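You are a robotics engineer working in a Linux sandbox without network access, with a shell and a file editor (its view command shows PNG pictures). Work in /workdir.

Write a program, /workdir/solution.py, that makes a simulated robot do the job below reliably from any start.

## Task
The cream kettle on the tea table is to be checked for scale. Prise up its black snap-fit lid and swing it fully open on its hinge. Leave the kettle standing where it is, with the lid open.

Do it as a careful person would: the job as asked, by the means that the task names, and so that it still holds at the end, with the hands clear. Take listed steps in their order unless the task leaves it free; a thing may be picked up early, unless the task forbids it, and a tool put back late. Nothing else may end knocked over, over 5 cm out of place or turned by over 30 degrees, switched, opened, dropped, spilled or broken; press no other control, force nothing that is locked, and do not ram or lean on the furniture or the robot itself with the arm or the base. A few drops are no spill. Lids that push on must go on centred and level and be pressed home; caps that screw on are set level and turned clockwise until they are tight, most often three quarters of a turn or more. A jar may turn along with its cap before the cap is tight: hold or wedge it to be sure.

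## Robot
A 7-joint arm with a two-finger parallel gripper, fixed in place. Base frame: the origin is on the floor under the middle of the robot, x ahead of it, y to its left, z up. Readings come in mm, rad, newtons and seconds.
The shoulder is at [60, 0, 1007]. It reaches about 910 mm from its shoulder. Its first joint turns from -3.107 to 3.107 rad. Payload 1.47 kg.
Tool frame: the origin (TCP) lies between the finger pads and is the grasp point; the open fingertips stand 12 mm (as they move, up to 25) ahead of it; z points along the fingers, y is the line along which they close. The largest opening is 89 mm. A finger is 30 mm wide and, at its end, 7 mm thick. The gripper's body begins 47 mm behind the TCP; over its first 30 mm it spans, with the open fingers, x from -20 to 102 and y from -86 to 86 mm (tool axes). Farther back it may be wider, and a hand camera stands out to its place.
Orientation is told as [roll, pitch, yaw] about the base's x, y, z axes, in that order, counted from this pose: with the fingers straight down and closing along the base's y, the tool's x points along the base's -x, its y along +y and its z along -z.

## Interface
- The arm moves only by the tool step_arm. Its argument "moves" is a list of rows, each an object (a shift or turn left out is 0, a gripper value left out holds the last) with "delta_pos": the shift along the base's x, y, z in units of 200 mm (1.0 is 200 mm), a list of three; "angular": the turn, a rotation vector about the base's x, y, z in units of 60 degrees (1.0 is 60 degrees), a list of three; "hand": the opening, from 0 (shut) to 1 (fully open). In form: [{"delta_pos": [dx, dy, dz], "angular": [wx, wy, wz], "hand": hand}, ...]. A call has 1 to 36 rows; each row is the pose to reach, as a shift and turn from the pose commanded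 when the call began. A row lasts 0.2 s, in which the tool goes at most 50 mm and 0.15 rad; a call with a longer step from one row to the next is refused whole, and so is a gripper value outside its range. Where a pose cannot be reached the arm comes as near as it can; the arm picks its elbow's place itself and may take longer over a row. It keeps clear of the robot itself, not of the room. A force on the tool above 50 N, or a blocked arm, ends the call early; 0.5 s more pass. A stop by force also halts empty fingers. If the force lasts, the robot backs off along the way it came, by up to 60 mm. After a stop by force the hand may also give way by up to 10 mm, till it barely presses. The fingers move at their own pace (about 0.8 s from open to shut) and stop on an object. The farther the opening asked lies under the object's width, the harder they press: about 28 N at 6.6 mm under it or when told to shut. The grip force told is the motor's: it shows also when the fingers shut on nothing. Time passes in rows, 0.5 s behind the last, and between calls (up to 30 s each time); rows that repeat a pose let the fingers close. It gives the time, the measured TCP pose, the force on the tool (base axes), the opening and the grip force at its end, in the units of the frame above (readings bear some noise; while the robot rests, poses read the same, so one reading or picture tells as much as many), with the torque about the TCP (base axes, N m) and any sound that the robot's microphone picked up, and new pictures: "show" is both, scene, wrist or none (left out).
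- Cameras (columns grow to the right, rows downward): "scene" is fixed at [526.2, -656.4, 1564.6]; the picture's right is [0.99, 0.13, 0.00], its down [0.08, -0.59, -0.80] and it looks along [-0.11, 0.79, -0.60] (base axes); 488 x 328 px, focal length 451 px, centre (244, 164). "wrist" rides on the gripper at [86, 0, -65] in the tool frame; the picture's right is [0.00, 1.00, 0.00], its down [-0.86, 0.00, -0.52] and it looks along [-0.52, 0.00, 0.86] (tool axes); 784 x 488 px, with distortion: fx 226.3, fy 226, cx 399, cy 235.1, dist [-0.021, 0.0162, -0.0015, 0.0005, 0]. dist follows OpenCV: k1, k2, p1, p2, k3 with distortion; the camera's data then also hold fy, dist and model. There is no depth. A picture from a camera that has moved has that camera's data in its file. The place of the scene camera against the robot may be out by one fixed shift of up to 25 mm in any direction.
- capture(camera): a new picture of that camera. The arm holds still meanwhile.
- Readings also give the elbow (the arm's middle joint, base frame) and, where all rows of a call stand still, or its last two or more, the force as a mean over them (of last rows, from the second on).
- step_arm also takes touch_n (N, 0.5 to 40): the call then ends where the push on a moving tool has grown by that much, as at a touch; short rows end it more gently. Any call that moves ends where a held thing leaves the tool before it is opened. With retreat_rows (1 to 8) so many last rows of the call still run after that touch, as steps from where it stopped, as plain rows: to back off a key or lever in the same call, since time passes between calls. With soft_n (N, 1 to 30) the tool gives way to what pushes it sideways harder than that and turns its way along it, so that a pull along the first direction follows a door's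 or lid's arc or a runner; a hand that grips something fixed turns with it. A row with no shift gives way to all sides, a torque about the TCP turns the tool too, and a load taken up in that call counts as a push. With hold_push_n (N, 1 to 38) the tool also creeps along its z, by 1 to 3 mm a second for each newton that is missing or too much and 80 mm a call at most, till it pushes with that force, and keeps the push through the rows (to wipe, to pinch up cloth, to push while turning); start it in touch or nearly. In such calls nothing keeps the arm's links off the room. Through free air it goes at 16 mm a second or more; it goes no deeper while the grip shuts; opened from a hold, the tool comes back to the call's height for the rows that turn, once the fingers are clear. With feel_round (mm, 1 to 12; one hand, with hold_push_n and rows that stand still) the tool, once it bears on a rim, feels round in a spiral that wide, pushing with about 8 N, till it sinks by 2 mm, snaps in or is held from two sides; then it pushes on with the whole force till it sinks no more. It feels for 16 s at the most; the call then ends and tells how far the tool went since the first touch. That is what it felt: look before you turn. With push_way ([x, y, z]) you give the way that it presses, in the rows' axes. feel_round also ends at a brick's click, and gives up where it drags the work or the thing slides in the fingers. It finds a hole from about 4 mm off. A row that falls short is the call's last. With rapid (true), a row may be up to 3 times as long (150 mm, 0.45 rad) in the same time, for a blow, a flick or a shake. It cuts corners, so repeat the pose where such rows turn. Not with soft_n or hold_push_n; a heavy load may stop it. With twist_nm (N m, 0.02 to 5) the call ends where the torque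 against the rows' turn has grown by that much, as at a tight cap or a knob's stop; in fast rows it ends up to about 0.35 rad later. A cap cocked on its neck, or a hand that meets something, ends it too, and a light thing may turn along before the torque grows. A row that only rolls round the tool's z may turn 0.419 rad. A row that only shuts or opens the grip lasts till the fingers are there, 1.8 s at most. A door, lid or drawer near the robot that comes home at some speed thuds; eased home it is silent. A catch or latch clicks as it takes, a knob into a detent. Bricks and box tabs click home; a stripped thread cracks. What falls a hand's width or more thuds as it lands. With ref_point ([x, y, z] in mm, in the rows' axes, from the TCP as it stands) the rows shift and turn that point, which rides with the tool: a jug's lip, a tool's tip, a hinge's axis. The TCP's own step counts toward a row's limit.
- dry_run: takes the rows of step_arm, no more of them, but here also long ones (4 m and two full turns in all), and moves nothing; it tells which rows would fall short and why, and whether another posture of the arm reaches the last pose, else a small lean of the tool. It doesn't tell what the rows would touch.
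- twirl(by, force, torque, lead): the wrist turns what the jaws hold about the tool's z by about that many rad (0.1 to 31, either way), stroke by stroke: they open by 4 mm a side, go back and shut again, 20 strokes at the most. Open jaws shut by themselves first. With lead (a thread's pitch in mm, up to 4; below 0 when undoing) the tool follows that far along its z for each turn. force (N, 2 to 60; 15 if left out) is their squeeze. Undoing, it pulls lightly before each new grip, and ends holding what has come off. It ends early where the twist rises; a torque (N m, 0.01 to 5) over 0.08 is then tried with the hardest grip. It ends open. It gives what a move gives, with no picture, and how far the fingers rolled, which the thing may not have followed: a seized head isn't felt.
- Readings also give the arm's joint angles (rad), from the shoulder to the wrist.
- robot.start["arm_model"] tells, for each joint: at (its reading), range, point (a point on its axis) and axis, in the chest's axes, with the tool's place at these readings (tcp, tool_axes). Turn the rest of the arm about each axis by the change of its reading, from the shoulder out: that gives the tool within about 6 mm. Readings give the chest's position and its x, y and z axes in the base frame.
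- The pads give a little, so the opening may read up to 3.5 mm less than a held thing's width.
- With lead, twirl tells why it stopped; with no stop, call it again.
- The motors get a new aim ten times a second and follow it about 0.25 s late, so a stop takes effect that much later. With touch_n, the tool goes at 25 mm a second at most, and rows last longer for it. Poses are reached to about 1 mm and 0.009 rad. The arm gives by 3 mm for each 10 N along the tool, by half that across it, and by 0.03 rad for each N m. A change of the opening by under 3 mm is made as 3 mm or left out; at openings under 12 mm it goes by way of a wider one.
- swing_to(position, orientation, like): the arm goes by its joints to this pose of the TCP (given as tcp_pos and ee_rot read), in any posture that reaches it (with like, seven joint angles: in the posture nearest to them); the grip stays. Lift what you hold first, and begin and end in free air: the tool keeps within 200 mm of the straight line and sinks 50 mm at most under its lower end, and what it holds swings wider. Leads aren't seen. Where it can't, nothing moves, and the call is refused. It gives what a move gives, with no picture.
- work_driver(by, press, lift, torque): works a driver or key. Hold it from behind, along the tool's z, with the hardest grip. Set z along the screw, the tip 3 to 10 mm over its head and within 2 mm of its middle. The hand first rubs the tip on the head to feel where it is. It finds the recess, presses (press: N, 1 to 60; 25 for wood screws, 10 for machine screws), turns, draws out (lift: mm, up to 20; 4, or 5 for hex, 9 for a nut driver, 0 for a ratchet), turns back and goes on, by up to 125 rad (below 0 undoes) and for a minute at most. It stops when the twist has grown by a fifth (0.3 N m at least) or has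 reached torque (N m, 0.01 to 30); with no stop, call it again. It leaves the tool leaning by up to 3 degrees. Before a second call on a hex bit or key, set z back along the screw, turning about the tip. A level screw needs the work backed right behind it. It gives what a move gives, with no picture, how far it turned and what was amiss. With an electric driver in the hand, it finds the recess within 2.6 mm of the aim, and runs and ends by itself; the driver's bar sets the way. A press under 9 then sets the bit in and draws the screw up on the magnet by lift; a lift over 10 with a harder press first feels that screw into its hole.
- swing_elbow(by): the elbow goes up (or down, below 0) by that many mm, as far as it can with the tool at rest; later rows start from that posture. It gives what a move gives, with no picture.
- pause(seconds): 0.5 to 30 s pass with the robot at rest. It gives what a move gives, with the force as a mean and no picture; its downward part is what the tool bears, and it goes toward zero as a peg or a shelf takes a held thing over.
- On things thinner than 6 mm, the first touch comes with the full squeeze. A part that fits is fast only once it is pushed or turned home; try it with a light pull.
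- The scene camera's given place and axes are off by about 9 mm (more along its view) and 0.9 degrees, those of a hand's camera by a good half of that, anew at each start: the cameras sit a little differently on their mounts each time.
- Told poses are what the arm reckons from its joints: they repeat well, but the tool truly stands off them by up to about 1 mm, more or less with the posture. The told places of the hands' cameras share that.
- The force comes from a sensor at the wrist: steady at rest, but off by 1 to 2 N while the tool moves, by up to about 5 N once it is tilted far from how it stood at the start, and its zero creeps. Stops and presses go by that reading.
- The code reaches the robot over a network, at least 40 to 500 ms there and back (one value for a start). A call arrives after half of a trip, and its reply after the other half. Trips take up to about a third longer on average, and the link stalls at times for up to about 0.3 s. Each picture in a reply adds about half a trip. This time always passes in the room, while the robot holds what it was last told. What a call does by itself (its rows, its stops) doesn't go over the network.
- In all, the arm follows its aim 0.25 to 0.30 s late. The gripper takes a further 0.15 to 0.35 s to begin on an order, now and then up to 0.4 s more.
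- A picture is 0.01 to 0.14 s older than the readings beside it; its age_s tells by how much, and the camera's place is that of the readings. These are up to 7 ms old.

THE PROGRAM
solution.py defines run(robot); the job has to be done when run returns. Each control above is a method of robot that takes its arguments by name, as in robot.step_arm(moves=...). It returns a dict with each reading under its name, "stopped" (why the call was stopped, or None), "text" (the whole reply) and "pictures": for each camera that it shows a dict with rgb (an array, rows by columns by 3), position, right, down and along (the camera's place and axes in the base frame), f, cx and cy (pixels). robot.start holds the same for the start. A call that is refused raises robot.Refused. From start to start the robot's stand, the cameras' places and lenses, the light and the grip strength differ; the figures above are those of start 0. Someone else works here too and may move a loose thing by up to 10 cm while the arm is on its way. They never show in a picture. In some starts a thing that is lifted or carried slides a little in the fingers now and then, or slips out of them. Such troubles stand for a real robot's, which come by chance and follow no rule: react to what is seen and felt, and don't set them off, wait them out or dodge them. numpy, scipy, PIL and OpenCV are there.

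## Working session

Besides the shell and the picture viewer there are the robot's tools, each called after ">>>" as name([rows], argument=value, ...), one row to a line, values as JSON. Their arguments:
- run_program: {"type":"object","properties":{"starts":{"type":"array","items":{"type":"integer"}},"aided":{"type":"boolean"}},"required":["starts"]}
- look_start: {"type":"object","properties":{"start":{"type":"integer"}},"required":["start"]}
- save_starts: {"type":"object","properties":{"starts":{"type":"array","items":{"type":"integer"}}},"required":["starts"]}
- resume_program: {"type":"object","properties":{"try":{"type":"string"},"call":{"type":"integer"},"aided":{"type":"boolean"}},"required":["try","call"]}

Start 0 reads:
time: 0.0
tcp_pos: [257.2, -191.5, 1291.8]
ee_rot: [0.0, 0.0, 0.0]
force: [0.0, 0.0, 0.0]
moment: [0.0, 0.0, 0.0]
gripper_width: 88.8
gripper_force: 0.1
joint angles: [-0.559, -0.377, -0.124, 1.414, -0.054, 2.101, 2.44]
elbow: [6.0, 26.0, 1299.1]
chest position: [0.1, 0.0, 1007.0]
chest axes: [[1.0, 0.0, 0.0], [0.0, 1.0, 0.0], [0.0, 0.0, 1.0]]
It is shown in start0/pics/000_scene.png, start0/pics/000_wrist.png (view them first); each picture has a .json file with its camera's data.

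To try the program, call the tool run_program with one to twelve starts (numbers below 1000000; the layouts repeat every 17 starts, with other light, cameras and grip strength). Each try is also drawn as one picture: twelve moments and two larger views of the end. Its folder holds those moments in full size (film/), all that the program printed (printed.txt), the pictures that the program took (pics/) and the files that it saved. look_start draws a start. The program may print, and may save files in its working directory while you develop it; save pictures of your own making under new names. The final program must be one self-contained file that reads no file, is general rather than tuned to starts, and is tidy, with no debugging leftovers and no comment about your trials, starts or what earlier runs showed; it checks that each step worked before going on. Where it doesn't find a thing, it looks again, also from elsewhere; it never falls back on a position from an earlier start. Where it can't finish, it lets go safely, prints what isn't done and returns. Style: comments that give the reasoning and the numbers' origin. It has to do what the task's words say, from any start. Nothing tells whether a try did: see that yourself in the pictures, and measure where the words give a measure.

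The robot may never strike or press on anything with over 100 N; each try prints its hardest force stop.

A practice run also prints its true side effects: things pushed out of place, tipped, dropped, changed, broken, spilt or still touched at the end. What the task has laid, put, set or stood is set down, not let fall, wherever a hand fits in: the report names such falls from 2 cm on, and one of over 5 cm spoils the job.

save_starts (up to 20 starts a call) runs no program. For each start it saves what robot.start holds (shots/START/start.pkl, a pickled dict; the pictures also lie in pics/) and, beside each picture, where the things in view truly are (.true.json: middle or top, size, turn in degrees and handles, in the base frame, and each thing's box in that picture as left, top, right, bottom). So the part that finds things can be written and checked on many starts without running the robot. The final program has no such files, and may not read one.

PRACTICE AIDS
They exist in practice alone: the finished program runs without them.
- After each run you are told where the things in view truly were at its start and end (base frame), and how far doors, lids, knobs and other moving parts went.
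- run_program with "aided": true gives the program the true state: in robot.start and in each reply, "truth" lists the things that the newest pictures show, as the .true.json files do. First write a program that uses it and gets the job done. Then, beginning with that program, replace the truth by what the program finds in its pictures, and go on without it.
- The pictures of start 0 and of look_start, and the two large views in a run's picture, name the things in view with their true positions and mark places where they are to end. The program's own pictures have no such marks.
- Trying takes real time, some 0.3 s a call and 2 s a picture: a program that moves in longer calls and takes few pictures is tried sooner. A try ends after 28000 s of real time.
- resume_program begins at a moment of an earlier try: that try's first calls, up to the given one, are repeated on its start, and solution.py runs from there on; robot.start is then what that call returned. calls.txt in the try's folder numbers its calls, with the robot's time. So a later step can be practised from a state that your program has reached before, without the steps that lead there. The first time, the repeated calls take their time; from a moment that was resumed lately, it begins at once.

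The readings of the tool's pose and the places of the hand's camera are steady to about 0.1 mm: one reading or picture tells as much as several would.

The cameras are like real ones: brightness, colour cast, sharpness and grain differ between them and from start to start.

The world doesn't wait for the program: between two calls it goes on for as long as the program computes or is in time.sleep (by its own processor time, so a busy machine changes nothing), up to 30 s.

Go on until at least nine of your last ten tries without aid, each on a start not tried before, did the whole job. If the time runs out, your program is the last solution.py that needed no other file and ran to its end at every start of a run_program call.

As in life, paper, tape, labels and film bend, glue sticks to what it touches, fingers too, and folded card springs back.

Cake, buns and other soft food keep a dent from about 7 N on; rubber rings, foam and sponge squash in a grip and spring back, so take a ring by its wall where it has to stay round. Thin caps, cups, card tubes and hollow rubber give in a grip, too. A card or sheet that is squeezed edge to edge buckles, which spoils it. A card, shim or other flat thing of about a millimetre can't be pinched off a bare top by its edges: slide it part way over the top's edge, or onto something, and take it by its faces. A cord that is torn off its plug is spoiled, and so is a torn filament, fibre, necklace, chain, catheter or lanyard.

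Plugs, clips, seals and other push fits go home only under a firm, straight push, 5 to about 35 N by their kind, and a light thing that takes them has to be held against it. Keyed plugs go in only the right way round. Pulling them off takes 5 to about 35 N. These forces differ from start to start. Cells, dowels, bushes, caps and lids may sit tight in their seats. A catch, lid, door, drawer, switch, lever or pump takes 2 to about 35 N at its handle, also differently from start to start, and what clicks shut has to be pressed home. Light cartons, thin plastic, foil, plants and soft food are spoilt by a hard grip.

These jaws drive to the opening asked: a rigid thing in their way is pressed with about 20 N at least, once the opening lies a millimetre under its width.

```bash
cd /workdir; ls -laR . | head -50; cat start0/pics/*.json; nproc; python3 -V; pip list 2>/dev/null
```

```text
.:
total 16
drwxr-xr-x  4 agent agent 4096 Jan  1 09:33 .
drwxr-xr-x 22 root  root  4096 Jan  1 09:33 ..
drwxr-xr-x  2 agent agent 4096 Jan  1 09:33 pics
drwxr-xr-x  3 agent agent 4096 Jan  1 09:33 start0

./pics:
total 8
drwxr-xr-x 2 agent agent 4096 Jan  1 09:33 .
drwxr-xr-x 4 agent agent 4096 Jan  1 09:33 ..

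./start0:
total 12
drwxr-xr-x 3 agent agent 4096 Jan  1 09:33 .
drwxr-xr-x 4 agent agent 4096 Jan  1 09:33 ..
drwxr-xr-x 2 agent agent 4096 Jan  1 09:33 pics

./start0/pics:
total 596
drwxr-xr-x 2 agent agent   4096 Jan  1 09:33 .
drwxr-xr-x 3 agent agent   4096 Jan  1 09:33 ..
-rw-r--r-- 1 agent agent    194 Jan  1  1970 000_scene.json
-rw-r--r-- 1 agent agent 194673 Jan  1  1970 000_scene.png
-rw-r--r-- 1 agent agent    269 Jan  1  1970 000_wrist.json
-rw-r--r-- 1 agent agent 395145 Jan  1  1970 000_wrist.png
{"position": [526.2, -656.4, 1564.6], "right": [0.991, 0.1341, 0.0], "down": [0.0805, -0.595, -0.7997], "along": [-0.1073, 0.7925, -0.6004], "f": 450.6, "cx": 244.0, "cy": 164.0, "age_s": 0.077}{"position": [169.6, -191.5, 1356.6], "right": [-0.0014, 1.0, 0.0], "down": [0.8556, 0.0012, 0.5175], "along": [0.5175, 0.0008, -0.8556], "f": 226.3, "cx": 399.0, "cy": 235.1, "fy": 226.0, "dist": [-0.021, 0.0162, -0.0015, 0.0005, 0], "model": "radial", "age_s": 0.087}2
Python 3.13.15
```

View /workdir/start0/pics/000_scene.png

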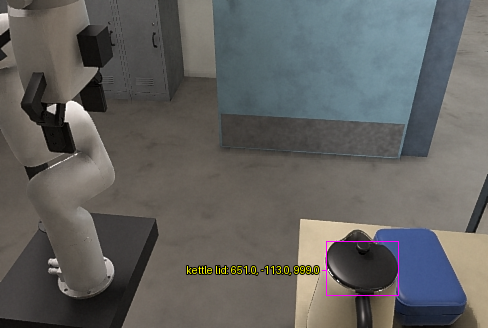

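View /workdir/start0/pics/000_wrist.png

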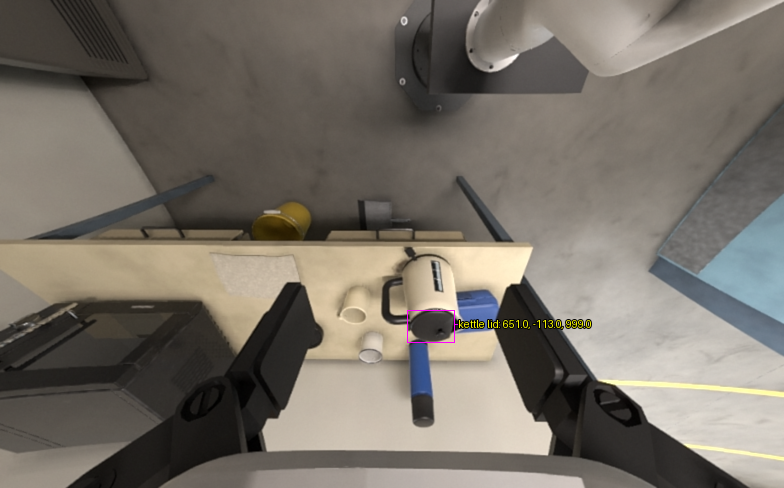

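>>> save_starts(starts=[0,1,2,3,4,5,6,7,8,9,10,11,12,13,14,15,16])

```text
shots/0: start.pkl, pics/000_scene.true.json, pics/000_wrist.true.json
shots/1: start.pkl, pics/000_scene.true.json, pics/000_wrist.true.json
shots/2: start.pkl, pics/000_scene.true.json, pics/000_wrist.true.json
shots/3: start.pkl, pics/000_scene.true.json, pics/000_wrist.true.json
shots/4: start.pkl, pics/000_scene.true.json, pics/000_wrist.true.json
shots/5: start.pkl, pics/000_scene.true.json, pics/000_wrist.true.json
shots/6: start.pkl, pics/000_scene.true.json, pics/000_wrist.true.json
shots/7: start.pkl, pics/000_scene.true.json, pics/000_wrist.true.json
shots/8: start.pkl, pics/000_scene.true.json, pics/000_wrist.true.json
shots/9: start.pkl, pics/000_scene.true.json, pics/000_wrist.true.json
shots/10: start.pkl, pics/000_scene.true.json, pics/000_wrist.true.json
shots/11: start.pkl, pics/000_scene.true.json, pics/000_wrist.true.json
shots/12: start.pkl, pics/000_scene.true.json, pics/000_wrist.true.json
shots/13: start.pkl, pics/000_scene.true.json, pics/000_wrist.true.json
shots/14: start.pkl, pics/000_scene.true.json, pics/000_wrist.true.json
shots/15: start.pkl, pics/000_scene.true.json, pics/000_wrist.true.json
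shots/16: start.pkl, pics/000_scene.true.json, pics/000_wrist.true.json
```

>>> look_start(start=1)

```text
time: 0.0
tcp_pos: [386.6, -62.8, 1258.1]
ee_rot: [0.0, 0.0, 0.0]
force: [0.0, 0.0, 0.0]
moment: [0.0, 0.0, 0.0]
gripper_width: 88.7
gripper_force: 0.0
joint angles: [-1.749, -0.639, 0.791, 1.415, 0.527, 2.14, 2.377]
elbow: [121.9, 136.0, 1264.0]
chest position: [0.0, -0.0, 1007.0]
chest axes: [[1.0, 0.0, 0.0], [0.0, 1.0, 0.0], [0.0, 0.0, 1.0]]
pictures: runs/002_start1/pics/000_scene.png, runs/002_start1/pics/000_wrist.png
```

```bash
cd /workdir; cat shots/0/pics/*.true.json; echo; python3 -c "
import pickle,json
d=pickle.load(open('shots/0/start.pkl','rb'))
for k,v in d.items():
    if k!='pictures': print(k,':',v)
for k,v in d['pictures'].items(): print(k,{a:(b if a!='rgb' else b.shape) for a,b in v.items()})
for i in range(17):
    d=pickle.load(open(f'shots/{i}/start.pkl','rb'))
    print(i,d['tcp_pos'],d['ee_rot'],d['chest_position'] if 'chest_position' in d else '')
    print('   ',open(f'shots/{i}/pics/000_wrist.true.json').read().replace('\n',' '))
"
```

```text
{"time_s": 0.0, "things": [{"name": "kettle lid", "centre": [651.0, -113.0, 999.0], "handles": [[650.0, -97.0, 1022.0]], "moves": "turns", "axis": [1.0, 0.0, 0.0], "pivot": [650.0, -172.0, 999.0], "now": -0.0, "shut_open": [0.0, 82.0], "box": [326, 241, 398, 295]}]}{"time_s": 0.0, "things": [{"name": "kettle lid", "centre": [651.0, -113.0, 999.0], "handles": [[650.0, -97.0, 1022.0]], "moves": "turns", "axis": [1.0, 0.0, 0.0], "pivot": [650.0, -172.0, 999.0], "now": -0.0, "shut_open": [0.0, 82.0], "box": [407, 310, 454, 342]}]}
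stopped : None
text : time: 0.0
tcp_pos: [257.2, -191.5, 1291.8]
ee_rot: [0.0, 0.0, 0.0]
force: [0.0, 0.0, 0.0]
moment: [0.0, 0.0, 0.0]
gripper_width: 88.8
gripper_force: 0.1
joint angles: [-0.559, -0.377, -0.124, 1.414, -0.054, 2.101, 2.44]
elbow: [6.0, 26.0, 1299.1]
chest position: [0.1, 0.0, 1007.0]
chest axes: [[1.0, 0.0, 0.0], [0.0, 1.0, 0.0], [0.0, 0.0, 1.0]]
time : 0.0
tcp_pos : [257.2, -191.5, 1291.8]
ee_rot : [0.0, 0.0, 0.0]
force : [0.0, 0.0, 0.0]
moment : [0.0, 0.0, 0.0]
gripper_width : 88.8
gripper_force : 0.1
joint angles : [-0.559, -0.377, -0.124, 1.414, -0.054, 2.101, 2.44]
elbow : [6.0, 26.0, 1299.1]
chest position : [0.1, 0.0, 1007.0]
chest axes : [[1.0, 0.0, 0.0], [0.0, 1.0, 0.0], [0.0, 0.0, 1.0]]
arm_model : {'at': [-0.55798, -0.37751, -0.12444, 1.41441, -0.05358, 2.1019, 2.44032], 'range': [[-3.05433, 3.05433], [-2.02458, 2.05949], [-3.05433, 3.05433], [-0.05236, 3.15905], [-3.05433, 3.05433], [-1.65806, 3.10669], [-3.05433, 3.05433]], 'point': [[60.0, 0.0, 0.0], [60.0, 0.0, 0.0], [-31.6, 57.2, 272.4], [6.0, 26.0, 291.6], [199.2, -142.3, 531.7], [199.2, -142.3, 531.7], [257.2, -191.3, 434.6]], 'axis': [[0.0, 0.0, 1.0], [0.5295, 0.8483, 0.0], [-0.3127, 0.1952, 0.9296], [0.6233, 0.7807, 0.0457], [0.6593, -0.556, 0.5062], [0.6449, 0.7643, -0.0004], [-0.0006, 0.0, -1.0]], 'slides': [False, False, False, False, False, False, False], 'tcp': [257.2, -191.3, 284.8], 'tool_axes': [[-1.0, -0.0003, 0.0006], [-0.0003, 1.0, 0.0], [-0.0006, 0.0, -1.0]]}
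scene {'position': array([ 526.2, -656.4, 1564.6]), 'right': array([0.991 , 0.1341, 0.    ]), 'down': array([ 0.0805, -0.595 , -0.7997]), 'along': array([-0.1073,  0.7925, -0.6004]), 'f': 450.6, 'cx': 244.0, 'cy': 164.0, 'age_s': 0.077, 'rgb': (328, 488, 3)}
wrist {'position': array([ 169.6, -191.5, 1356.6]), 'right': array([-0.0014,  1.    ,  0.    ]), 'down': array([0.8556, 0.0012, 0.5175]), 'along': array([ 5.175e-01,  8.000e-04, -8.556e-01]), 'f': 226.3, 'cx': 399.0, 'cy': 235.1, 'fy': 226.0, 'dist': array([-0.021 ,  0.0162, -0.0015,  0.0005,  0.    ]), 'model': 'radial', 'age_s': 0.087, 'rgb': (488, 784, 3)}
0 [257.2, -191.5, 1291.8] [0.0, 0.0, 0.0] 
    {"time_s": 0.0, "things": [{"name": "kettle lid", "centre": [651.0, -113.0, 999.0], "handles": [[650.0, -97.0, 1022.0]], "moves": "turns", "axis": [1.0, 0.0, 0.0], "pivot": [650.0, -172.0, 999.0], "now": -0.0, "shut_open": [0.0, 82.0], "box": [407, 310, 454, 342]}]}
1 [386.6, -62.8, 1258.1] [0.0, 0.0, 0.0] 
    {"time_s": 0.0, "things": [{"name": "kettle lid", "centre": [651.0, -213.0, 999.0], "handles": [[650.0, -197.0, 1022.0]], "moves": "turns", "axis": [1.0, 0.0, 0.0], "pivot": [650.0, -272.0, 999.0], "now": -0.0, "shut_open": [0.0, 82.0], "box": [291, 275, 349, 318]}]}
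2 [353.5, -298.7, 1208.2] [0.0, 0.0, 0.0] 
    {"time_s": 0.0, "things": [{"name": "kettle lid", "centre": [601.0, -164.0, 999.0], "handles": [[600.0, -147.0, 1022.0]], "moves": "turns", "axis": [1.0, 0.0, 0.0], "pivot": [600.0, -222.0, 999.0], "now": -0.0, "shut_open": [0.0, 82.0], "box": [439, 286, 488, 332]}, {"name": "kettle switch", "centre": [503.0, -216.0, 822.0], "handles": [[499.0, -218.0, 826.0]], "moves": "turns", "axis": [0.5, -0.87, 0.0], "pivot": [537.0, -196.0, 822.0], "now": -0.0, "shut_open": [0.0, 14.0], "box": [428, 211, 444, 232]}, {"name": "kettle", "centre": [600.0, -192.0, 898.0], "size": [219.0, 156.0, 196.0], "yaw": -90.0, "tilt": 0, "foot_top_z": [800.0, 996.0], "handles": [[600.0, -285.0, 913.0]], "box": [400, 222, 496, 309]}]}
3 [273.9, -165.7, 1271.5] [0.0, 0.0, 0.0] 
    {"time_s": 0.0, "things": [{"name": "kettle lid", "centre": [651.0, -114.0, 999.0], "handles": [[650.0, -97.0, 1022.0]], "moves": "turns", "axis": [1.0, 0.0, 0.0], "pivot": [650.0, -172.0, 999.0], "now": -0.0, "shut_open": [0.0, 82.0], "box": [395, 310, 442, 343]}]}
4 [243.2, -267.4, 1268.0] [0.0, -0.002, 0.0] 
    {"time_s": 0.0, "things": [{"name": "kettle lid", "centre": [650.0, -214.0, 999.0], "handles": [[650.0, -197.0, 1022.0]], "moves": "turns", "axis": [1.0, 0.0, 0.0], "pivot": [650.0, -272.0, 999.0], "now": -0.0, "shut_open": [0.0, 82.0], "box": [396, 325, 443, 357]}]}
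5 [222.3, -230.2, 1306.8] [0.0, 0.002, 0.0] 
    {"time_s": 0.0, "things": [{"name": "kettle lid", "centre": [601.0, -164.0, 999.0], "handles": [[600.0, -147.0, 1022.0]], "moves": "turns", "axis": [1.0, 0.0, 0.0], "pivot": [600.0, -222.0, 999.0], "now": -0.0, "shut_open": [0.0, 82.0], "box": [403, 302, 450, 336]}]}
6 [174.0, -268.7, 1308.2] [-0.002, -0.002, -0.001] 
    {"time_s": 0.0, "things": [{"name": "kettle lid", "centre": [651.0, -114.0, 999.0], "handles": [[650.0, -97.0, 1022.0]], "moves": "turns", "axis": [1.0, 0.0, 0.0], "pivot": [650.0, -172.0, 999.0], "now": -0.0, "shut_open": [0.0, 82.0], "box": [434, 327, 478, 354]}]}
7 [318.4, 39.2, 1288.2] [0.005, 0.004, -0.004] 
    {"time_s": 0.0, "things": [{"name": "kettle lid", "centre": [650.0, -214.0, 999.0], "handles": [[650.0, -197.0, 1022.0]], "moves": "turns", "axis": [1.0, 0.0, 0.0], "pivot": [650.0, -272.0, 999.0], "now": -0.0, "shut_open": [0.0, 82.0], "box": [260, 296, 313, 327]}]}
8 [293.6, -128.8, 1277.7] [0.0, 0.002, 0.0] 
    {"time_s": 0.0, "things": [{"name": "kettle lid", "centre": [601.0, -164.0, 999.0], "handles": [[600.0, -147.0, 1022.0]], "moves": "turns", "axis": [1.0, 0.0, 0.0], "pivot": [600.0, -222.0, 999.0], "now": -0.0, "shut_open": [0.0, 82.0], "box": [353, 287, 402, 326]}]}
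9 [317.1, 46.5, 1294.9] [0.0, 0.0, 0.0] 
    {"time_s": 0.0, "things": [{"name": "kettle lid", "centre": [651.0, -114.0, 999.0], "handles": [[650.0, -97.0, 1022.0]], "moves": "turns", "axis": [1.0, 0.0, 0.0], "pivot": [650.0, -172.0, 999.0], "now": -0.0, "shut_open": [0.0, 82.0], "box": [299, 291, 349, 327]}]}
10 [392.3, -69.5, 1222.7] [0.0, 0.0, 0.0] 
    {"time_s": 0.0, "things": [{"name": "kettle lid", "centre": [650.0, -214.0, 999.0], "handles": [[650.0, -197.0, 1022.0]], "moves": "turns", "axis": [1.0, 0.0, 0.0], "pivot": [650.0, -272.0, 999.0], "now": -0.0, "shut_open": [0.0, 82.0], "box": [306, 289, 348, 333]}]}
11 [282.7, 151.0, 1217.2] [0.0, 0.0, 0.0] 
    {"time_s": 0.0, "things": [{"name": "kettle lid", "centre": [601.0, -164.0, 999.0], "handles": [[600.0, -147.0, 1022.0]], "moves": "turns", "axis": [1.0, 0.0, 0.0], "pivot": [600.0, -222.0, 999.0], "now": -0.0, "shut_open": [0.0, 82.0], "box": [215, 315, 264, 351]}]}
12 [369.9, 106.8, 1252.5] [0.002, 0.0, 0.002] 
    {"time_s": 0.0, "things": [{"name": "kettle lid", "centre": [651.0, -114.0, 999.0], "handles": [[650.0, -97.0, 1022.0]], "moves": "turns", "axis": [1.0, 0.0, 0.0], "pivot": [650.0, -172.0, 999.0], "now": -0.0, "shut_open": [0.0, 82.0], "box": [261, 288, 319, 326]}]}
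13 [321.6, -223.4, 1230.4] [0.0, 0.0, -0.002] 
    {"time_s": 0.0, "things": [{"name": "kettle lid", "centre": [651.0, -213.0, 999.0], "handles": [[650.0, -197.0, 1022.0]], "moves": "turns", "axis": [1.0, 0.0, 0.0], "pivot": [650.0, -272.0, 999.0], "now": -0.0, "shut_open": [0.0, 82.0], "box": [373, 310, 426, 347]}]}
14 [336.2, 178.7, 1211.1] [0.0, 0.0, 0.0] 
    {"time_s": 0.0, "things": [{"name": "kettle lid", "centre": [601.0, -164.0, 999.0], "handles": [[600.0, -147.0, 1022.0]], "moves": "turns", "axis": [1.0, 0.0, 0.0], "pivot": [600.0, -222.0, 999.0], "now": -0.0, "shut_open": [0.0, 82.0], "box": [175, 299, 247, 342]}]}
15 [362.2, -149.1, 1264.4] [0.0, 0.0, -0.002] 
    {"time_s": 0.0, "things": [{"name": "kettle lid", "centre": [650.0, -214.0, 999.0], "handles": [[650.0, -197.0, 1022.0]], "moves": "turns", "axis": [1.0, 0.0, 0.0], "pivot": [650.0, -272.0, 999.0], "now": -0.0, "shut_open": [0.0, 82.0], "box": [337, 285, 390, 324]}]}
16 [322.0, -296.5, 1187.2] [0.002, 0.002, 0.0] 
    {"time_s": 0.0, "things": [{"name": "kettle lid", "centre": [601.0, -164.0, 999.0], "handles": [[600.0, -147.0, 1022.0]], "moves": "turns", "axis": [1.0, 0.0, 0.0], "pivot": [600.0, -222.0, 999.0], "now": -0.0, "shut_open": [0.0, 82.0], "box": [434, 315, 481, 357]}, {"name": "kettle switch", "centre": [503.0, -216.0, 822.0], "handles": [[499.0, -218.0, 826.0]], "moves": "turns", "axis": [0.5, -0.87, 0.0], "pivot": [537.0, -196.0, 822.0], "now": -0.0, "shut_open": [0.0, 14.0], "box": [425, 233, 441, 252]}, {"name": "kettle", "centre": [600.0, -192.0, 898.0], "size": [219.0, 156.0, 196.0], "yaw": -90.0, "tilt": 0, "foot_top_z": [800.0, 996.0], "handles": [[600.0, -285.0, 913.0]], "box": [396, 242, 492, 342]}]}
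```

View /workdir/runs/002_start1/pics/000_wrist.png

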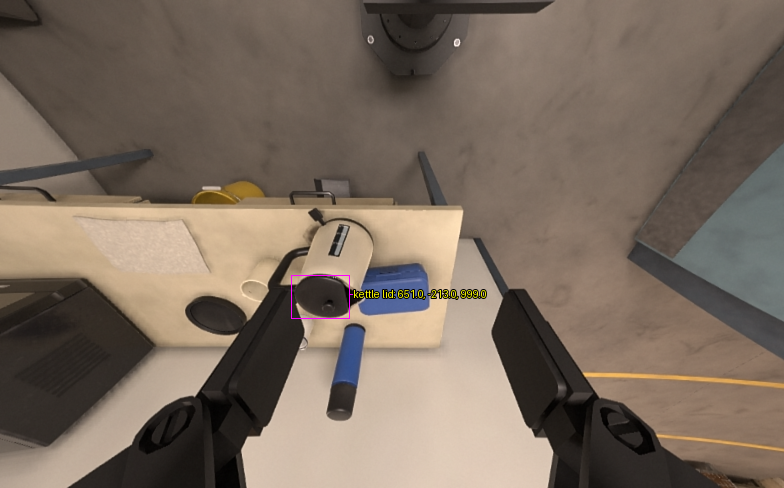

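```bash
cd /workdir; mkdir -p v; python3 -c "
import pickle,json,cv2,numpy as np
W=[];S=[]
for i in range(17):
    d=pickle.load(open(f'shots/{i}/start.pkl','rb'))
    t=json.load(open(f'shots/{i}/pics/000_wrist.true.json'))['things'][0]
    b=t['box'];cx=(b[0]+b[2])//2;cy=(b[1]+b[3])//2
    im=d['pictures']['wrist']['rgb']
    print(i,im.shape,d['pictures']['wrist']['f'],d['pictures']['scene']['rgb'].shape,d['pictures']['scene']['position'],d['pictures']['scene']['f'], d['pictures']['wrist']['position']-np.array(d['tcp_pos']),d['pictures']['wrist']['along'])
    p=cv2.copyMakeBorder(im,100,100,100,100,0)
    c=p[cy:cy+180,cx+10:cx+190]
    c=cv2.resize(c,(360,360),interpolation=cv2.INTER_CUBIC);cv2.putText(c,str(i),(5,25),0,0.8,(255,0,0),2)
    W.append(c)
    s=cv2.resize(d['pictures']['scene']['rgb'],(400,270));cv2.putText(s,str(i),(5,25),0,0.8,(255,0,0),2);S.append(s)
while len(W)<20: W.append(W[0]*0);S.append(S[0]*0)
cv2.imwrite('v/w.png',np.vstack([np.hstack(W[i*5:i*5+5]) for i in range(4)])[...,::-1])
cv2.imwrite('v/s.png',np.vstack([np.hstack(S[i*5:i*5+5]) for i in range(4)])[...,::-1])
"
```

```text
0 (488, 784, 3) 226.3 (328, 488, 3) [ 526.2 -656.4 1564.6] 450.6 [-87.6   0.   64.8] [ 5.175e-01  8.000e-04 -8.556e-01]
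1 (488, 784, 3) 226.3 (328, 488, 3) [  44.6 -413.6 1530.2] 450.6 [-87.4   0.6  64.8] [ 5.171e-01 -3.000e-04 -8.560e-01]
2 (488, 784, 3) 226.3 (328, 488, 3) [ 893.7   46.3 1559.5] 450.6 [-85.9  -1.3  65.1] [ 5.159e-01 -7.000e-04 -8.567e-01]
3 (488, 784, 3) 226.3 (328, 488, 3) [ 921.  -223.2 1637.8] 425.4 [-87.5  -0.1  64.9] [ 5.177e-01  3.000e-04 -8.555e-01]
4 (488, 784, 3) 226.3 (328, 488, 3) [ 802.8 -659.1 1519.4] 450.6 [-87.    1.1  64.7] [ 0.5176 -0.0016 -0.8557]
5 (488, 784, 3) 226.3 (328, 488, 3) [ 697.1 -518.4 1649.8] 450.6 [-85.   -0.9  64.8] [ 0.5155  0.0009 -0.8569]
6 (488, 784, 3) 226.3 (328, 488, 3) [ 422.3 -693.2 1633.5] 450.6 [-85.2   0.6  64.5] [ 0.5181 -0.0022 -0.8553]
7 (488, 784, 3) 226.3 (328, 488, 3) [  20.5 -424.3 1577.3] 450.6 [-86.8   1.1  65.2] [ 0.515   0.0021 -0.8571]
8 (488, 784, 3) 226.3 (328, 488, 3) [ 908.2 -412.3 1536.2] 450.6 [-87.5  -0.7  65. ] [ 5.166e-01  4.000e-04 -8.562e-01]
9 (488, 784, 3) 226.3 (328, 488, 3) [ 828.3 -433.  1604.2] 430.5 [-85.3  -0.7  64.9] [ 5.167e-01 -4.000e-04 -8.561e-01]
10 (488, 784, 3) 226.3 (328, 488, 3) [ 903.9 -210.1 1680.7] 450.6 [-85.1  -0.5  64.6] [ 5.170e-01 -5.000e-04 -8.559e-01]
11 (488, 784, 3) 226.3 (328, 488, 3) [ 101.2 -378.  1681.1] 450.6 [-86.3  -1.1  64.4] [ 0.5151 -0.0011 -0.8571]
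12 (488, 784, 3) 226.3 (328, 488, 3) [ 329.1 -383.5 1704.4] 450.6 [-86.1  -1.4  65.1] [ 0.5167  0.0014 -0.8562]
13 (488, 784, 3) 226.3 (328, 488, 3) [ 520.3 -723.7 1551.2] 450.6 [-85.2   0.3  64.6] [ 0.5182 -0.0014 -0.8553]
14 (488, 784, 3) 226.3 (328, 488, 3) [ 817.9 -515.2 1524.2] 450.6 [-86.1   1.2  64.9] [ 0.515  -0.0012 -0.8572]
15 (488, 784, 3) 226.3 (328, 488, 3) [ 910.4 -374.  1632.2] 450.6 [-87.4   0.9  64.8] [ 0.5186 -0.002  -0.855 ]
16 (488, 784, 3) 226.3 (328, 488, 3) [ 771.6 -387.1 1674.2] 450.6 [-86.4  -1.2  64.9] [ 0.5152  0.0019 -0.8571]
```

View /workdir/v/w.png

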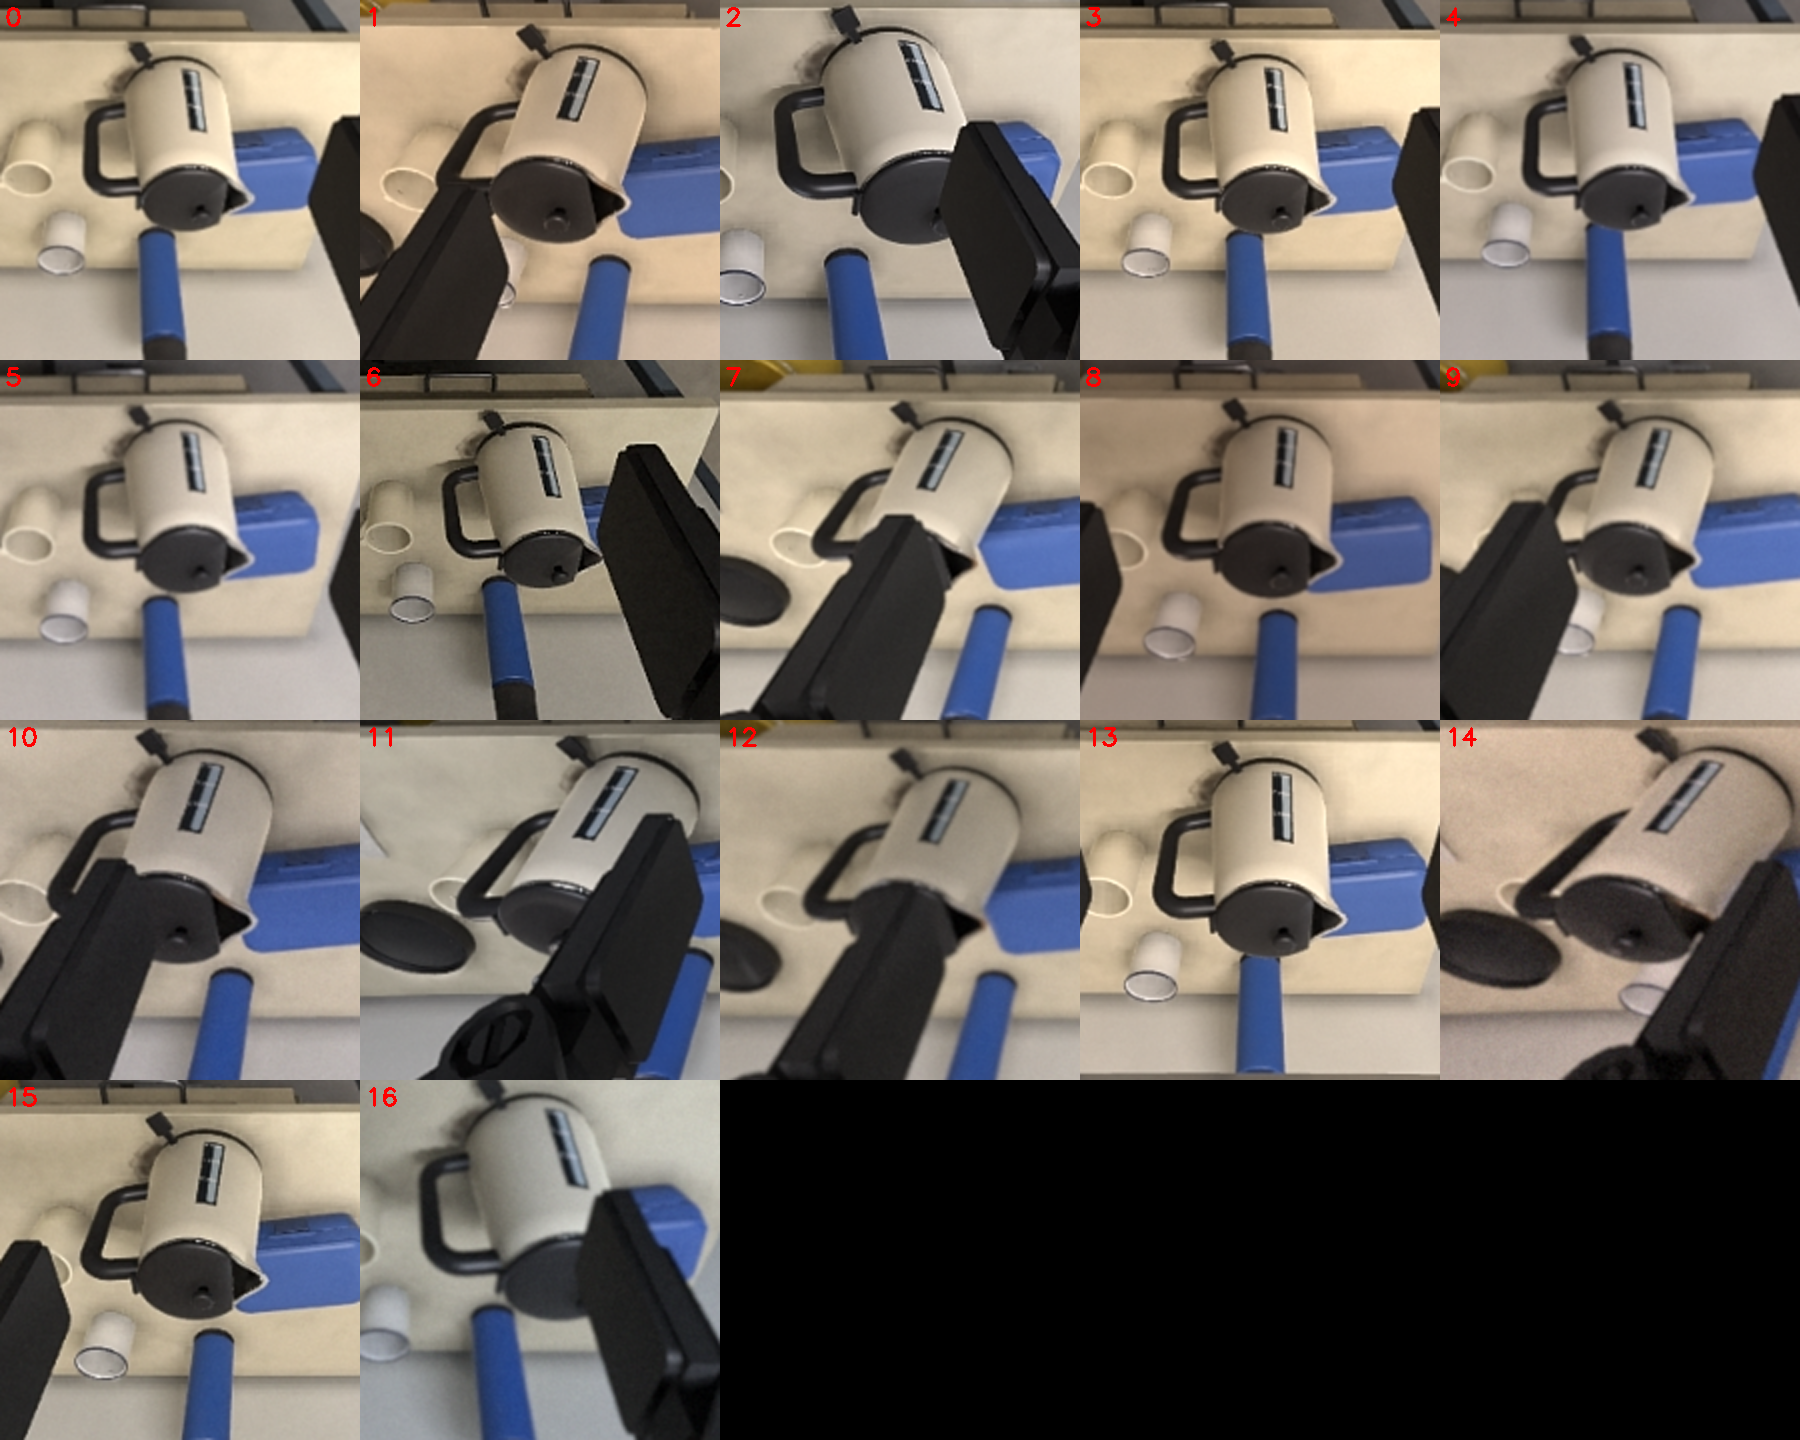

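View /workdir/v/s.png

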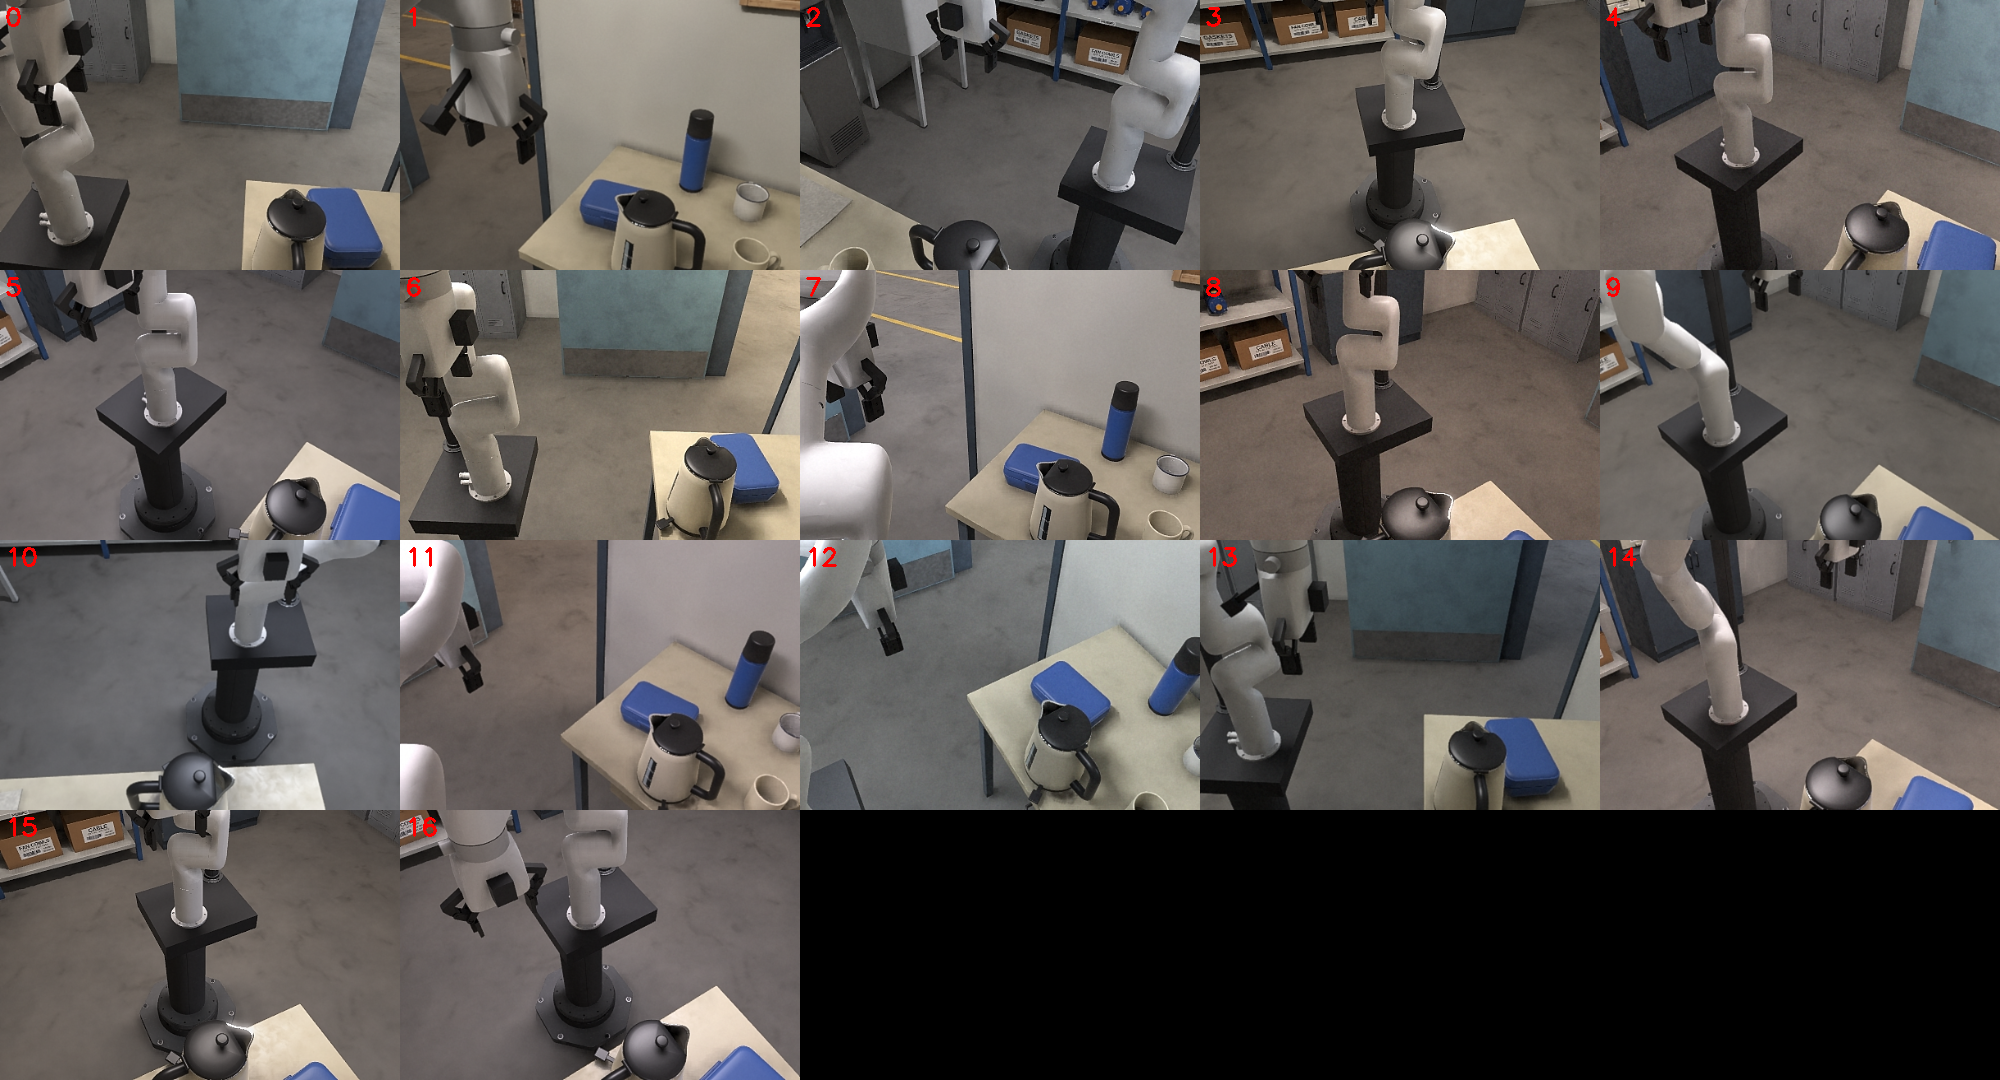

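```bash
cd /workdir; cat > lib_motion.py <<'EOF'
import numpy as np, cv2, pickle
from scipy.spatial.transform import Rotation as Rot
R0 = np.diag([-1.0, 1.0, -1.0])
def rot(v): return Rot.from_rotvec(v).as_matrix()
def rpy(r,p,y): return Rot.from_euler('xyz',[r,p,y]).as_matrix()@R0
class Arm:
    def __init__(s, robot):
        s.robot=robot; s.last=robot.start
        s.p=np.array(robot.start['tcp_pos'],float); s.R=rpy(*robot.start['ee_rot'])
    def rows(s, poses, hand=None):
        out=[]
        for p,R in poses:
            r={'delta_pos':list(map(float,(p-s.p)/200)),'angular':list(map(float,Rot.from_matrix(R@s.R.T).as_rotvec()/(np.pi/3)))}
            if hand is not None: r['hand']=float(hand)
            out.append(r)
        return out
    def path(s, poses, hand=None, **kw):
        r=s.robot.step_arm(moves=s.rows(poses,hand), **kw)
        s.last=r
        if r['stopped']:
            print('STOP',r['stopped'])
            s.p=np.array(r['tcp_pos'],float); s.R=rpy(*r['ee_rot'])
        else: s.p,s.R=np.array(poses[-1][0],float),poses[-1][1]
        return r
    def line(s,p,R,step=40,turn=0.12):
        p=np.array(p,float); w=Rot.from_matrix(R@s.R.T).as_rotvec()
        n=int(max(1,np.ceil(np.linalg.norm(p-s.p)/step),np.ceil(np.linalg.norm(w)/turn)))
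        return [(s.p+(p-s.p)*k/n, rot(w*k/n)@s.R) for k in range(1,n+1)]
    def go(s,p,R=None,hand=None,step=40,turn=0.12,hold=1,**kw):
        R=s.R if R is None else R
        L=s.line(p,R,step,turn); L+= [L[-1]]*hold
        while len(L)>36:
            s.path(L[:36],hand); L=L[36:]
        return s.path(L,hand,**kw)
EOF
cat > exp1.py <<'EOF'
def run(robot):
    a=Arm(robot)
    t=[x for x in robot.start['truth'] if x['name']=='kettle lid'][0]
    k=np.array(t['handles'][0],float)
    shots=[]
    def snap(p,R,hand=None):
        r=a.go(p,R,hand=hand,show='both'); shots.append(r)
        print(r['text']); print(r.get('truth'))
    snap(k+[-60,0,160],rpy(0,0,0))
    snap(k+[0,0,80],rpy(0,0,0))
    snap(k+[0,0,45],rpy(0,0,0))
    snap(k+[-60,0,60],rpy(0,-0.5,0))
    snap(k+[-110,0,10],rpy(0,-0.7,0))
    snap(k+[-130,0,-40],rpy(0,-0.95,0))
    a.go(k+[-130,0,80],rpy(0,-0.6,0))
    snap(k+[-50,0,50],rpy(0,-0.7,0),hand=0.0)
    pickle.dump(shots,open('shots.pkl','wb'))
EOF
cat lib_motion.py exp1.py > solution.py
```

```text
(no output)
```

>>> run_program(starts=[0], aided=true)

```text
start 0: the program ran to its end; ended at 15 s after 8 calls; force stops 0; side effects: none; picture: runs/003_start0/film.png
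truly, at the start (base frame, mm): kettle lid middle [651.0, -113.0, 999.0], turned to -0.0 degrees (shut 0.0, open 82.0)
truly, at the end (base frame, mm): kettle lid middle [651.0, -113.0, 999.0], turned to -0.0 degrees (shut 0.0, open 82.0); kettle middle [650.0, -141.0, 898.0], turned -90.0 degrees; lunch box lid middle [787.0, 20.0, 867.0], turned to -0.0 degrees (shut 0.0, open 105.0); lunch box middle [790.0, 20.0, 821.0], turned -82.0 degrees; mug middle [750.0, -350.0, 847.0], turned -60.0 degrees; flask cup middle [1030.0, -120.0, 1032.0], turned -90.0 degrees
truly, parts that move: kettle lid turns from 0 (shut) to 82 (open) degrees: -0 at the start, -0 to -0 on the way, -0 at the end; kettle switch turns from 0 (shut) to 14 (open) degrees: -0 at the start, -0 to -0 on the way, -0 at the end; lunch box lid turns from 0 (shut) to 105 (open) degrees: -0 at the start, -0 to -0 on the way, -0 at the end; tea table left drawer slides from 0 (shut) to 336 (open) mm: 0 at the start, 0 to 0 on the way, 0 at the end
'moves': 'turns', 'axis': [1.0, 0.0, 0.0], 'pivot': [650.0, -172.0, 999.0], 'now': -0.0, 'shut_open': [0.0, 82.0]}, {'name': 'kettle switch', 'centre': [553.0, -165.0, 822.0], 'handles': [[549.0, -168.0, 826.0]], 'moves': 'turns', 'axis': [0.5, -0.87, 0.0], 'pivot': [587.0, -146.0, 822.0], 'now': -0.0, 'shut_open': [0.0, 14.0]}, {'name': 'kettle', 'centre': [650.0, -141.0, 898.0], 'size': [219.0, 156.0, 196.0], 'yaw': -90.0, 'tilt': 0, 'foot_top_z': [800.0, 996.0], 'handles': [[650.0, -235.0, 913.0]]}, {'name': 'lunch box lid', 'centre': [787.0, 20.0, 867.0], 'handles': [[719.0, 10.0, 850.0]], 'moves': 'turns', 'axis': [-0.14, 0.99, 0.0], 'pivot': [860.0, 30.0, 844.0], 'now': -0.0, 'shut_open': [0.0, 105.0]}, {'name': 'lunch box', 'centre': [790.0, 20.0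, 821.0], 'size': [210.0, 138.0, 43.0], 'yaw': -82.0, 'tilt': 0, 'foot_top_z': [800.0, 843.0]}, {'name': 'mug', 'centre': [750.0, -350.0, 847.0], 'size': [116.0, 78.0, 95.0], 'yaw': -60.0, 'tilt': 0, 'foot_top_z': [800.0, 895.0], 'handles': [[777.0, -396.0, 855.0]]}]
time: 14.9
tcp_pos: [599.8, -96.8, 1071.9]
ee_rot: [0.005, -0.698, -0.002]
force: [0.1, 0.1, 0.0]
moment: [0.0, 0.0, -0.01]
gripper_width: 0.0
gripper_force: 21.3
joint angles: [-0.506, -0.202, 0.298, 2.232, 0.442, 0.449, 2.613]
elbow: [59.0, 17.9, 1304.0]
joints allow a turn about the tool's z of: [0.524, -6.283]
chest position: [0.1, 0.0, 1007.0]
chest axes: [[1.0, 0.0, 0.0], [0.0, 1.0, 0.0], [0.0, 0.0, 1.0]]
[{'name': 'kettle lid', 'centre': [651.0, -113.0, 999.0], 'handles': [[650.0, -97.0, 1022.0]], 'moves': 'turns', 'axis': [1.0, 0.0, 0.0], 'pivot': [650.0, -172.0, 999.0], 'now': -0.0, 'shut_open': [0.0, 82.0]}, {'name': 'kettle', 'centre': [650.0, -141.0, 898.0], 'size': [219.0, 156.0, 196.0], 'yaw': -90.0, 'tilt': 0, 'foot_top_z': [800.0, 996.0], 'handles': [[650.0, -235.0, 913.0]]}, {'name': 'lunch box lid', 'centre': [787.0, 20.0, 867.0], 'handles': [[719.0, 10.0, 850.0]], 'moves': 'turns', 'axis': [-0.14, 0.99, 0.0], 'pivot': [860.0, 30.0, 844.0], 'now': -0.0, 'shut_open': [0.0, 105.0]}, {'name': 'lunch box', 'centre': [790.0, 20.0, 821.0], 'size': [210.0, 138.0, 43.0], 'yaw': -82.0, 'tilt': 0, 'foot_top_z': [800.0, 843.0]}, {'name': 'mug', 'centre': [750.0, -350.0, 847.0], 'size': [116.0, 78.0, 95.0], 'yaw': -60.0, 'tilt': 0, 'foot_top_z': [800.0, 895.0], 'handles': [[777.0, -396.0, 855.0]]}, {'name': 'flask cup', 'centre': [1030.0, -120.0, 1032.0], 'size': [74.0, 72.0, 66.0], 'yaw': -90.0, 'tilt': 0, 'foot_top_z': [999.0, 1065.0]}]
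```

```bash
cd /workdir; ls -R runs/003_start0; cat runs/003_start0/calls.txt; grep -v "^\[" runs/003_start0/printed.txt | head -80
```

```text
runs/003_start0:
calls.txt
film
film.png
pics
printed.txt
shots.pkl
solution.py

runs/003_start0/film:
00_0s.png
01_3s.png
02_3s.png
03_5s.png
04_6s.png
05_8s.png
06_8s.png
07_9s.png
08_11s.png
09_15s.png
10_15s.png
11_15s.png

runs/003_start0/pics:
000_scene.json
000_scene.png
000_wrist.json
000_wrist.png
001_scene.json
001_scene.png
001_wrist.json
001_wrist.png
002_scene.json
002_scene.png
002_wrist.json
002_wrist.png
003_scene.json
003_scene.png
003_wrist.json
003_wrist.png
004_scene.json
004_scene.png
004_wrist.json
004_wrist.png
005_scene.json
005_scene.png
005_wrist.json
005_wrist.png
006_scene.json
006_scene.png
006_wrist.json
006_wrist.png
008_scene.json
008_scene.png
008_wrist.json
008_wrist.png
1 3.0 s step_arm
2 4.7 s step_arm
3 5.9 s step_arm
4 7.8 s step_arm
5 9.1 s step_arm
6 10.7 s step_arm
7 12.9 s step_arm
8 14.9 s step_arm
time: 3.0
tcp_pos: [589.8, -96.8, 1182.3]
ee_rot: [0.0, 0.0, 0.0]
force: [-0.2, 0.1, 0.4]
moment: [0.0, -0.02, 0.0]
gripper_width: 88.8
gripper_force: 0.0
joint angles: [-0.302, 0.368, 0.188, 0.934, -0.072, 1.845, 2.997]
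elbow: [209.9, -36.1, 1261.9]
joints allow a turn about the tool's z of: [0.0, -6.283]
chest position: [0.1, 0.0, 1007.0]
chest axes: [[1.0, 0.0, 0.0], [0.0, 1.0, 0.0], [0.0, 0.0, 1.0]]
time: 4.7
tcp_pos: [650.2, -96.6, 1102.3]
ee_rot: [0.0, 0.0, 0.0]
force: [-0.1, 0.2, 0.4]
moment: [-0.02, -0.01, 0.0]
gripper_width: 88.8
gripper_force: 0.0
joint angles: [-0.262, 0.517, 0.173, 0.953, -0.086, 1.677, 3.019]
elbow: [246.1, -41.0, 1235.9]
joints allow a turn about the tool's z of: [0.0, -6.283]
chest position: [0.1, 0.0, 1007.0]
chest axes: [[1.0, 0.0, 0.0], [0.0, 1.0, 0.0], [0.0, 0.0, 1.0]]
time: 5.9
tcp_pos: [649.8, -97.1, 1066.5]
ee_rot: [0.0, 0.002, 0.0]
force: [0.1, 0.1, 0.0]
moment: [-0.01, 0.0, 0.0]
gripper_width: 88.8
gripper_force: 0.1
joint angles: [-0.274, 0.464, 0.166, 1.14, -0.075, 1.545, 3.018]
elbow: [233.0, -39.9, 1245.8]
joints allow a turn about the tool's z of: [0.0, -6.283]
chest position: [0.1, 0.0, 1007.0]
chest axes: [[1.0, 0.0, 0.0], [0.0, 1.0, 0.0], [0.0, 0.0, 1.0]]
time: 7.8
tcp_pos: [589.8, -97.1, 1082.0]
ee_rot: [-0.002, -0.496, 0.004]
force: [0.1, 0.1, 0.1]
moment: [0.0, 0.02, -0.01]
gripper_width: 88.8
gripper_force: 0.2
joint angles: [-0.361, -0.154, 0.14, 2.059, 0.182, 0.756, 2.82]
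elbow: [69.0, 5.1, 1305.0]
joints allow a turn about the tool's z of: [0.175, -5.934]
chest position: [0.1, 0.0, 1007.0]
chest axes: [[1.0, 0.0, 0.0], [0.0, 1.0, 0.0], [0.0, 0.0, 1.0]]
time: 9.1
tcp_pos: [539.3, -97.4, 1031.9]
ee_rot: [0.004, -0.702, -0.002]
force: [0.1, 0.2, 0.0]
moment: [-0.03, 0.01, -0.03]
gripper_width: 88.8
gripper_force: 0.0
joint angles: [-0.257, -0.356, 0.049, 2.498, 0.466, 0.34, 2.55]
elbow: [10.1, 16.0, 1300.4]
joints allow a turn about the tool's z of: [0.873, -6.283]
chest position: [0.1, 0.0, 1007.0]
chest axes: [[1.0, 0.0, 0.0], [0.0, 1.0, 0.0], [0.0, 0.0, 1.0]]
time: 10.7
tcp_pos: [519.7, -96.9, 981.6]
ee_rot: [0.002, -0.947, -0.005]
force: [0.2, -0.1, -0.1]
moment: [0.01, 0.0, 0.0]
gripper_width: 88.8
gripper_force: 0.1
joint angles: [0.93, -0.571, -0.913, 2.702, 1.023, -0.393, 1.84]
elbow: [15.0, -129.8, 1271.0]
joints allow a turn about the tool's z of: [2.094, -6.283]
chest position: [0.1, 0.0, 1007.0]
chest axes: [[1.0, 0.0, 0.0], [0.0, 1.0, 0.0], [0.0, 0.0, 1.0]]
time: 14.9
tcp_pos: [599.8, -96.8, 1071.9]
ee_rot: [0.005, -0.698, -0.002]
force: [0.1, 0.1, 0.0]
moment: [0.0, 0.0, -0.01]
gripper_width: 0.0
gripper_force: 21.3
joint angles: [-0.506, -0.202, 0.298, 2.232, 0.442, 0.449, 2.613]
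```

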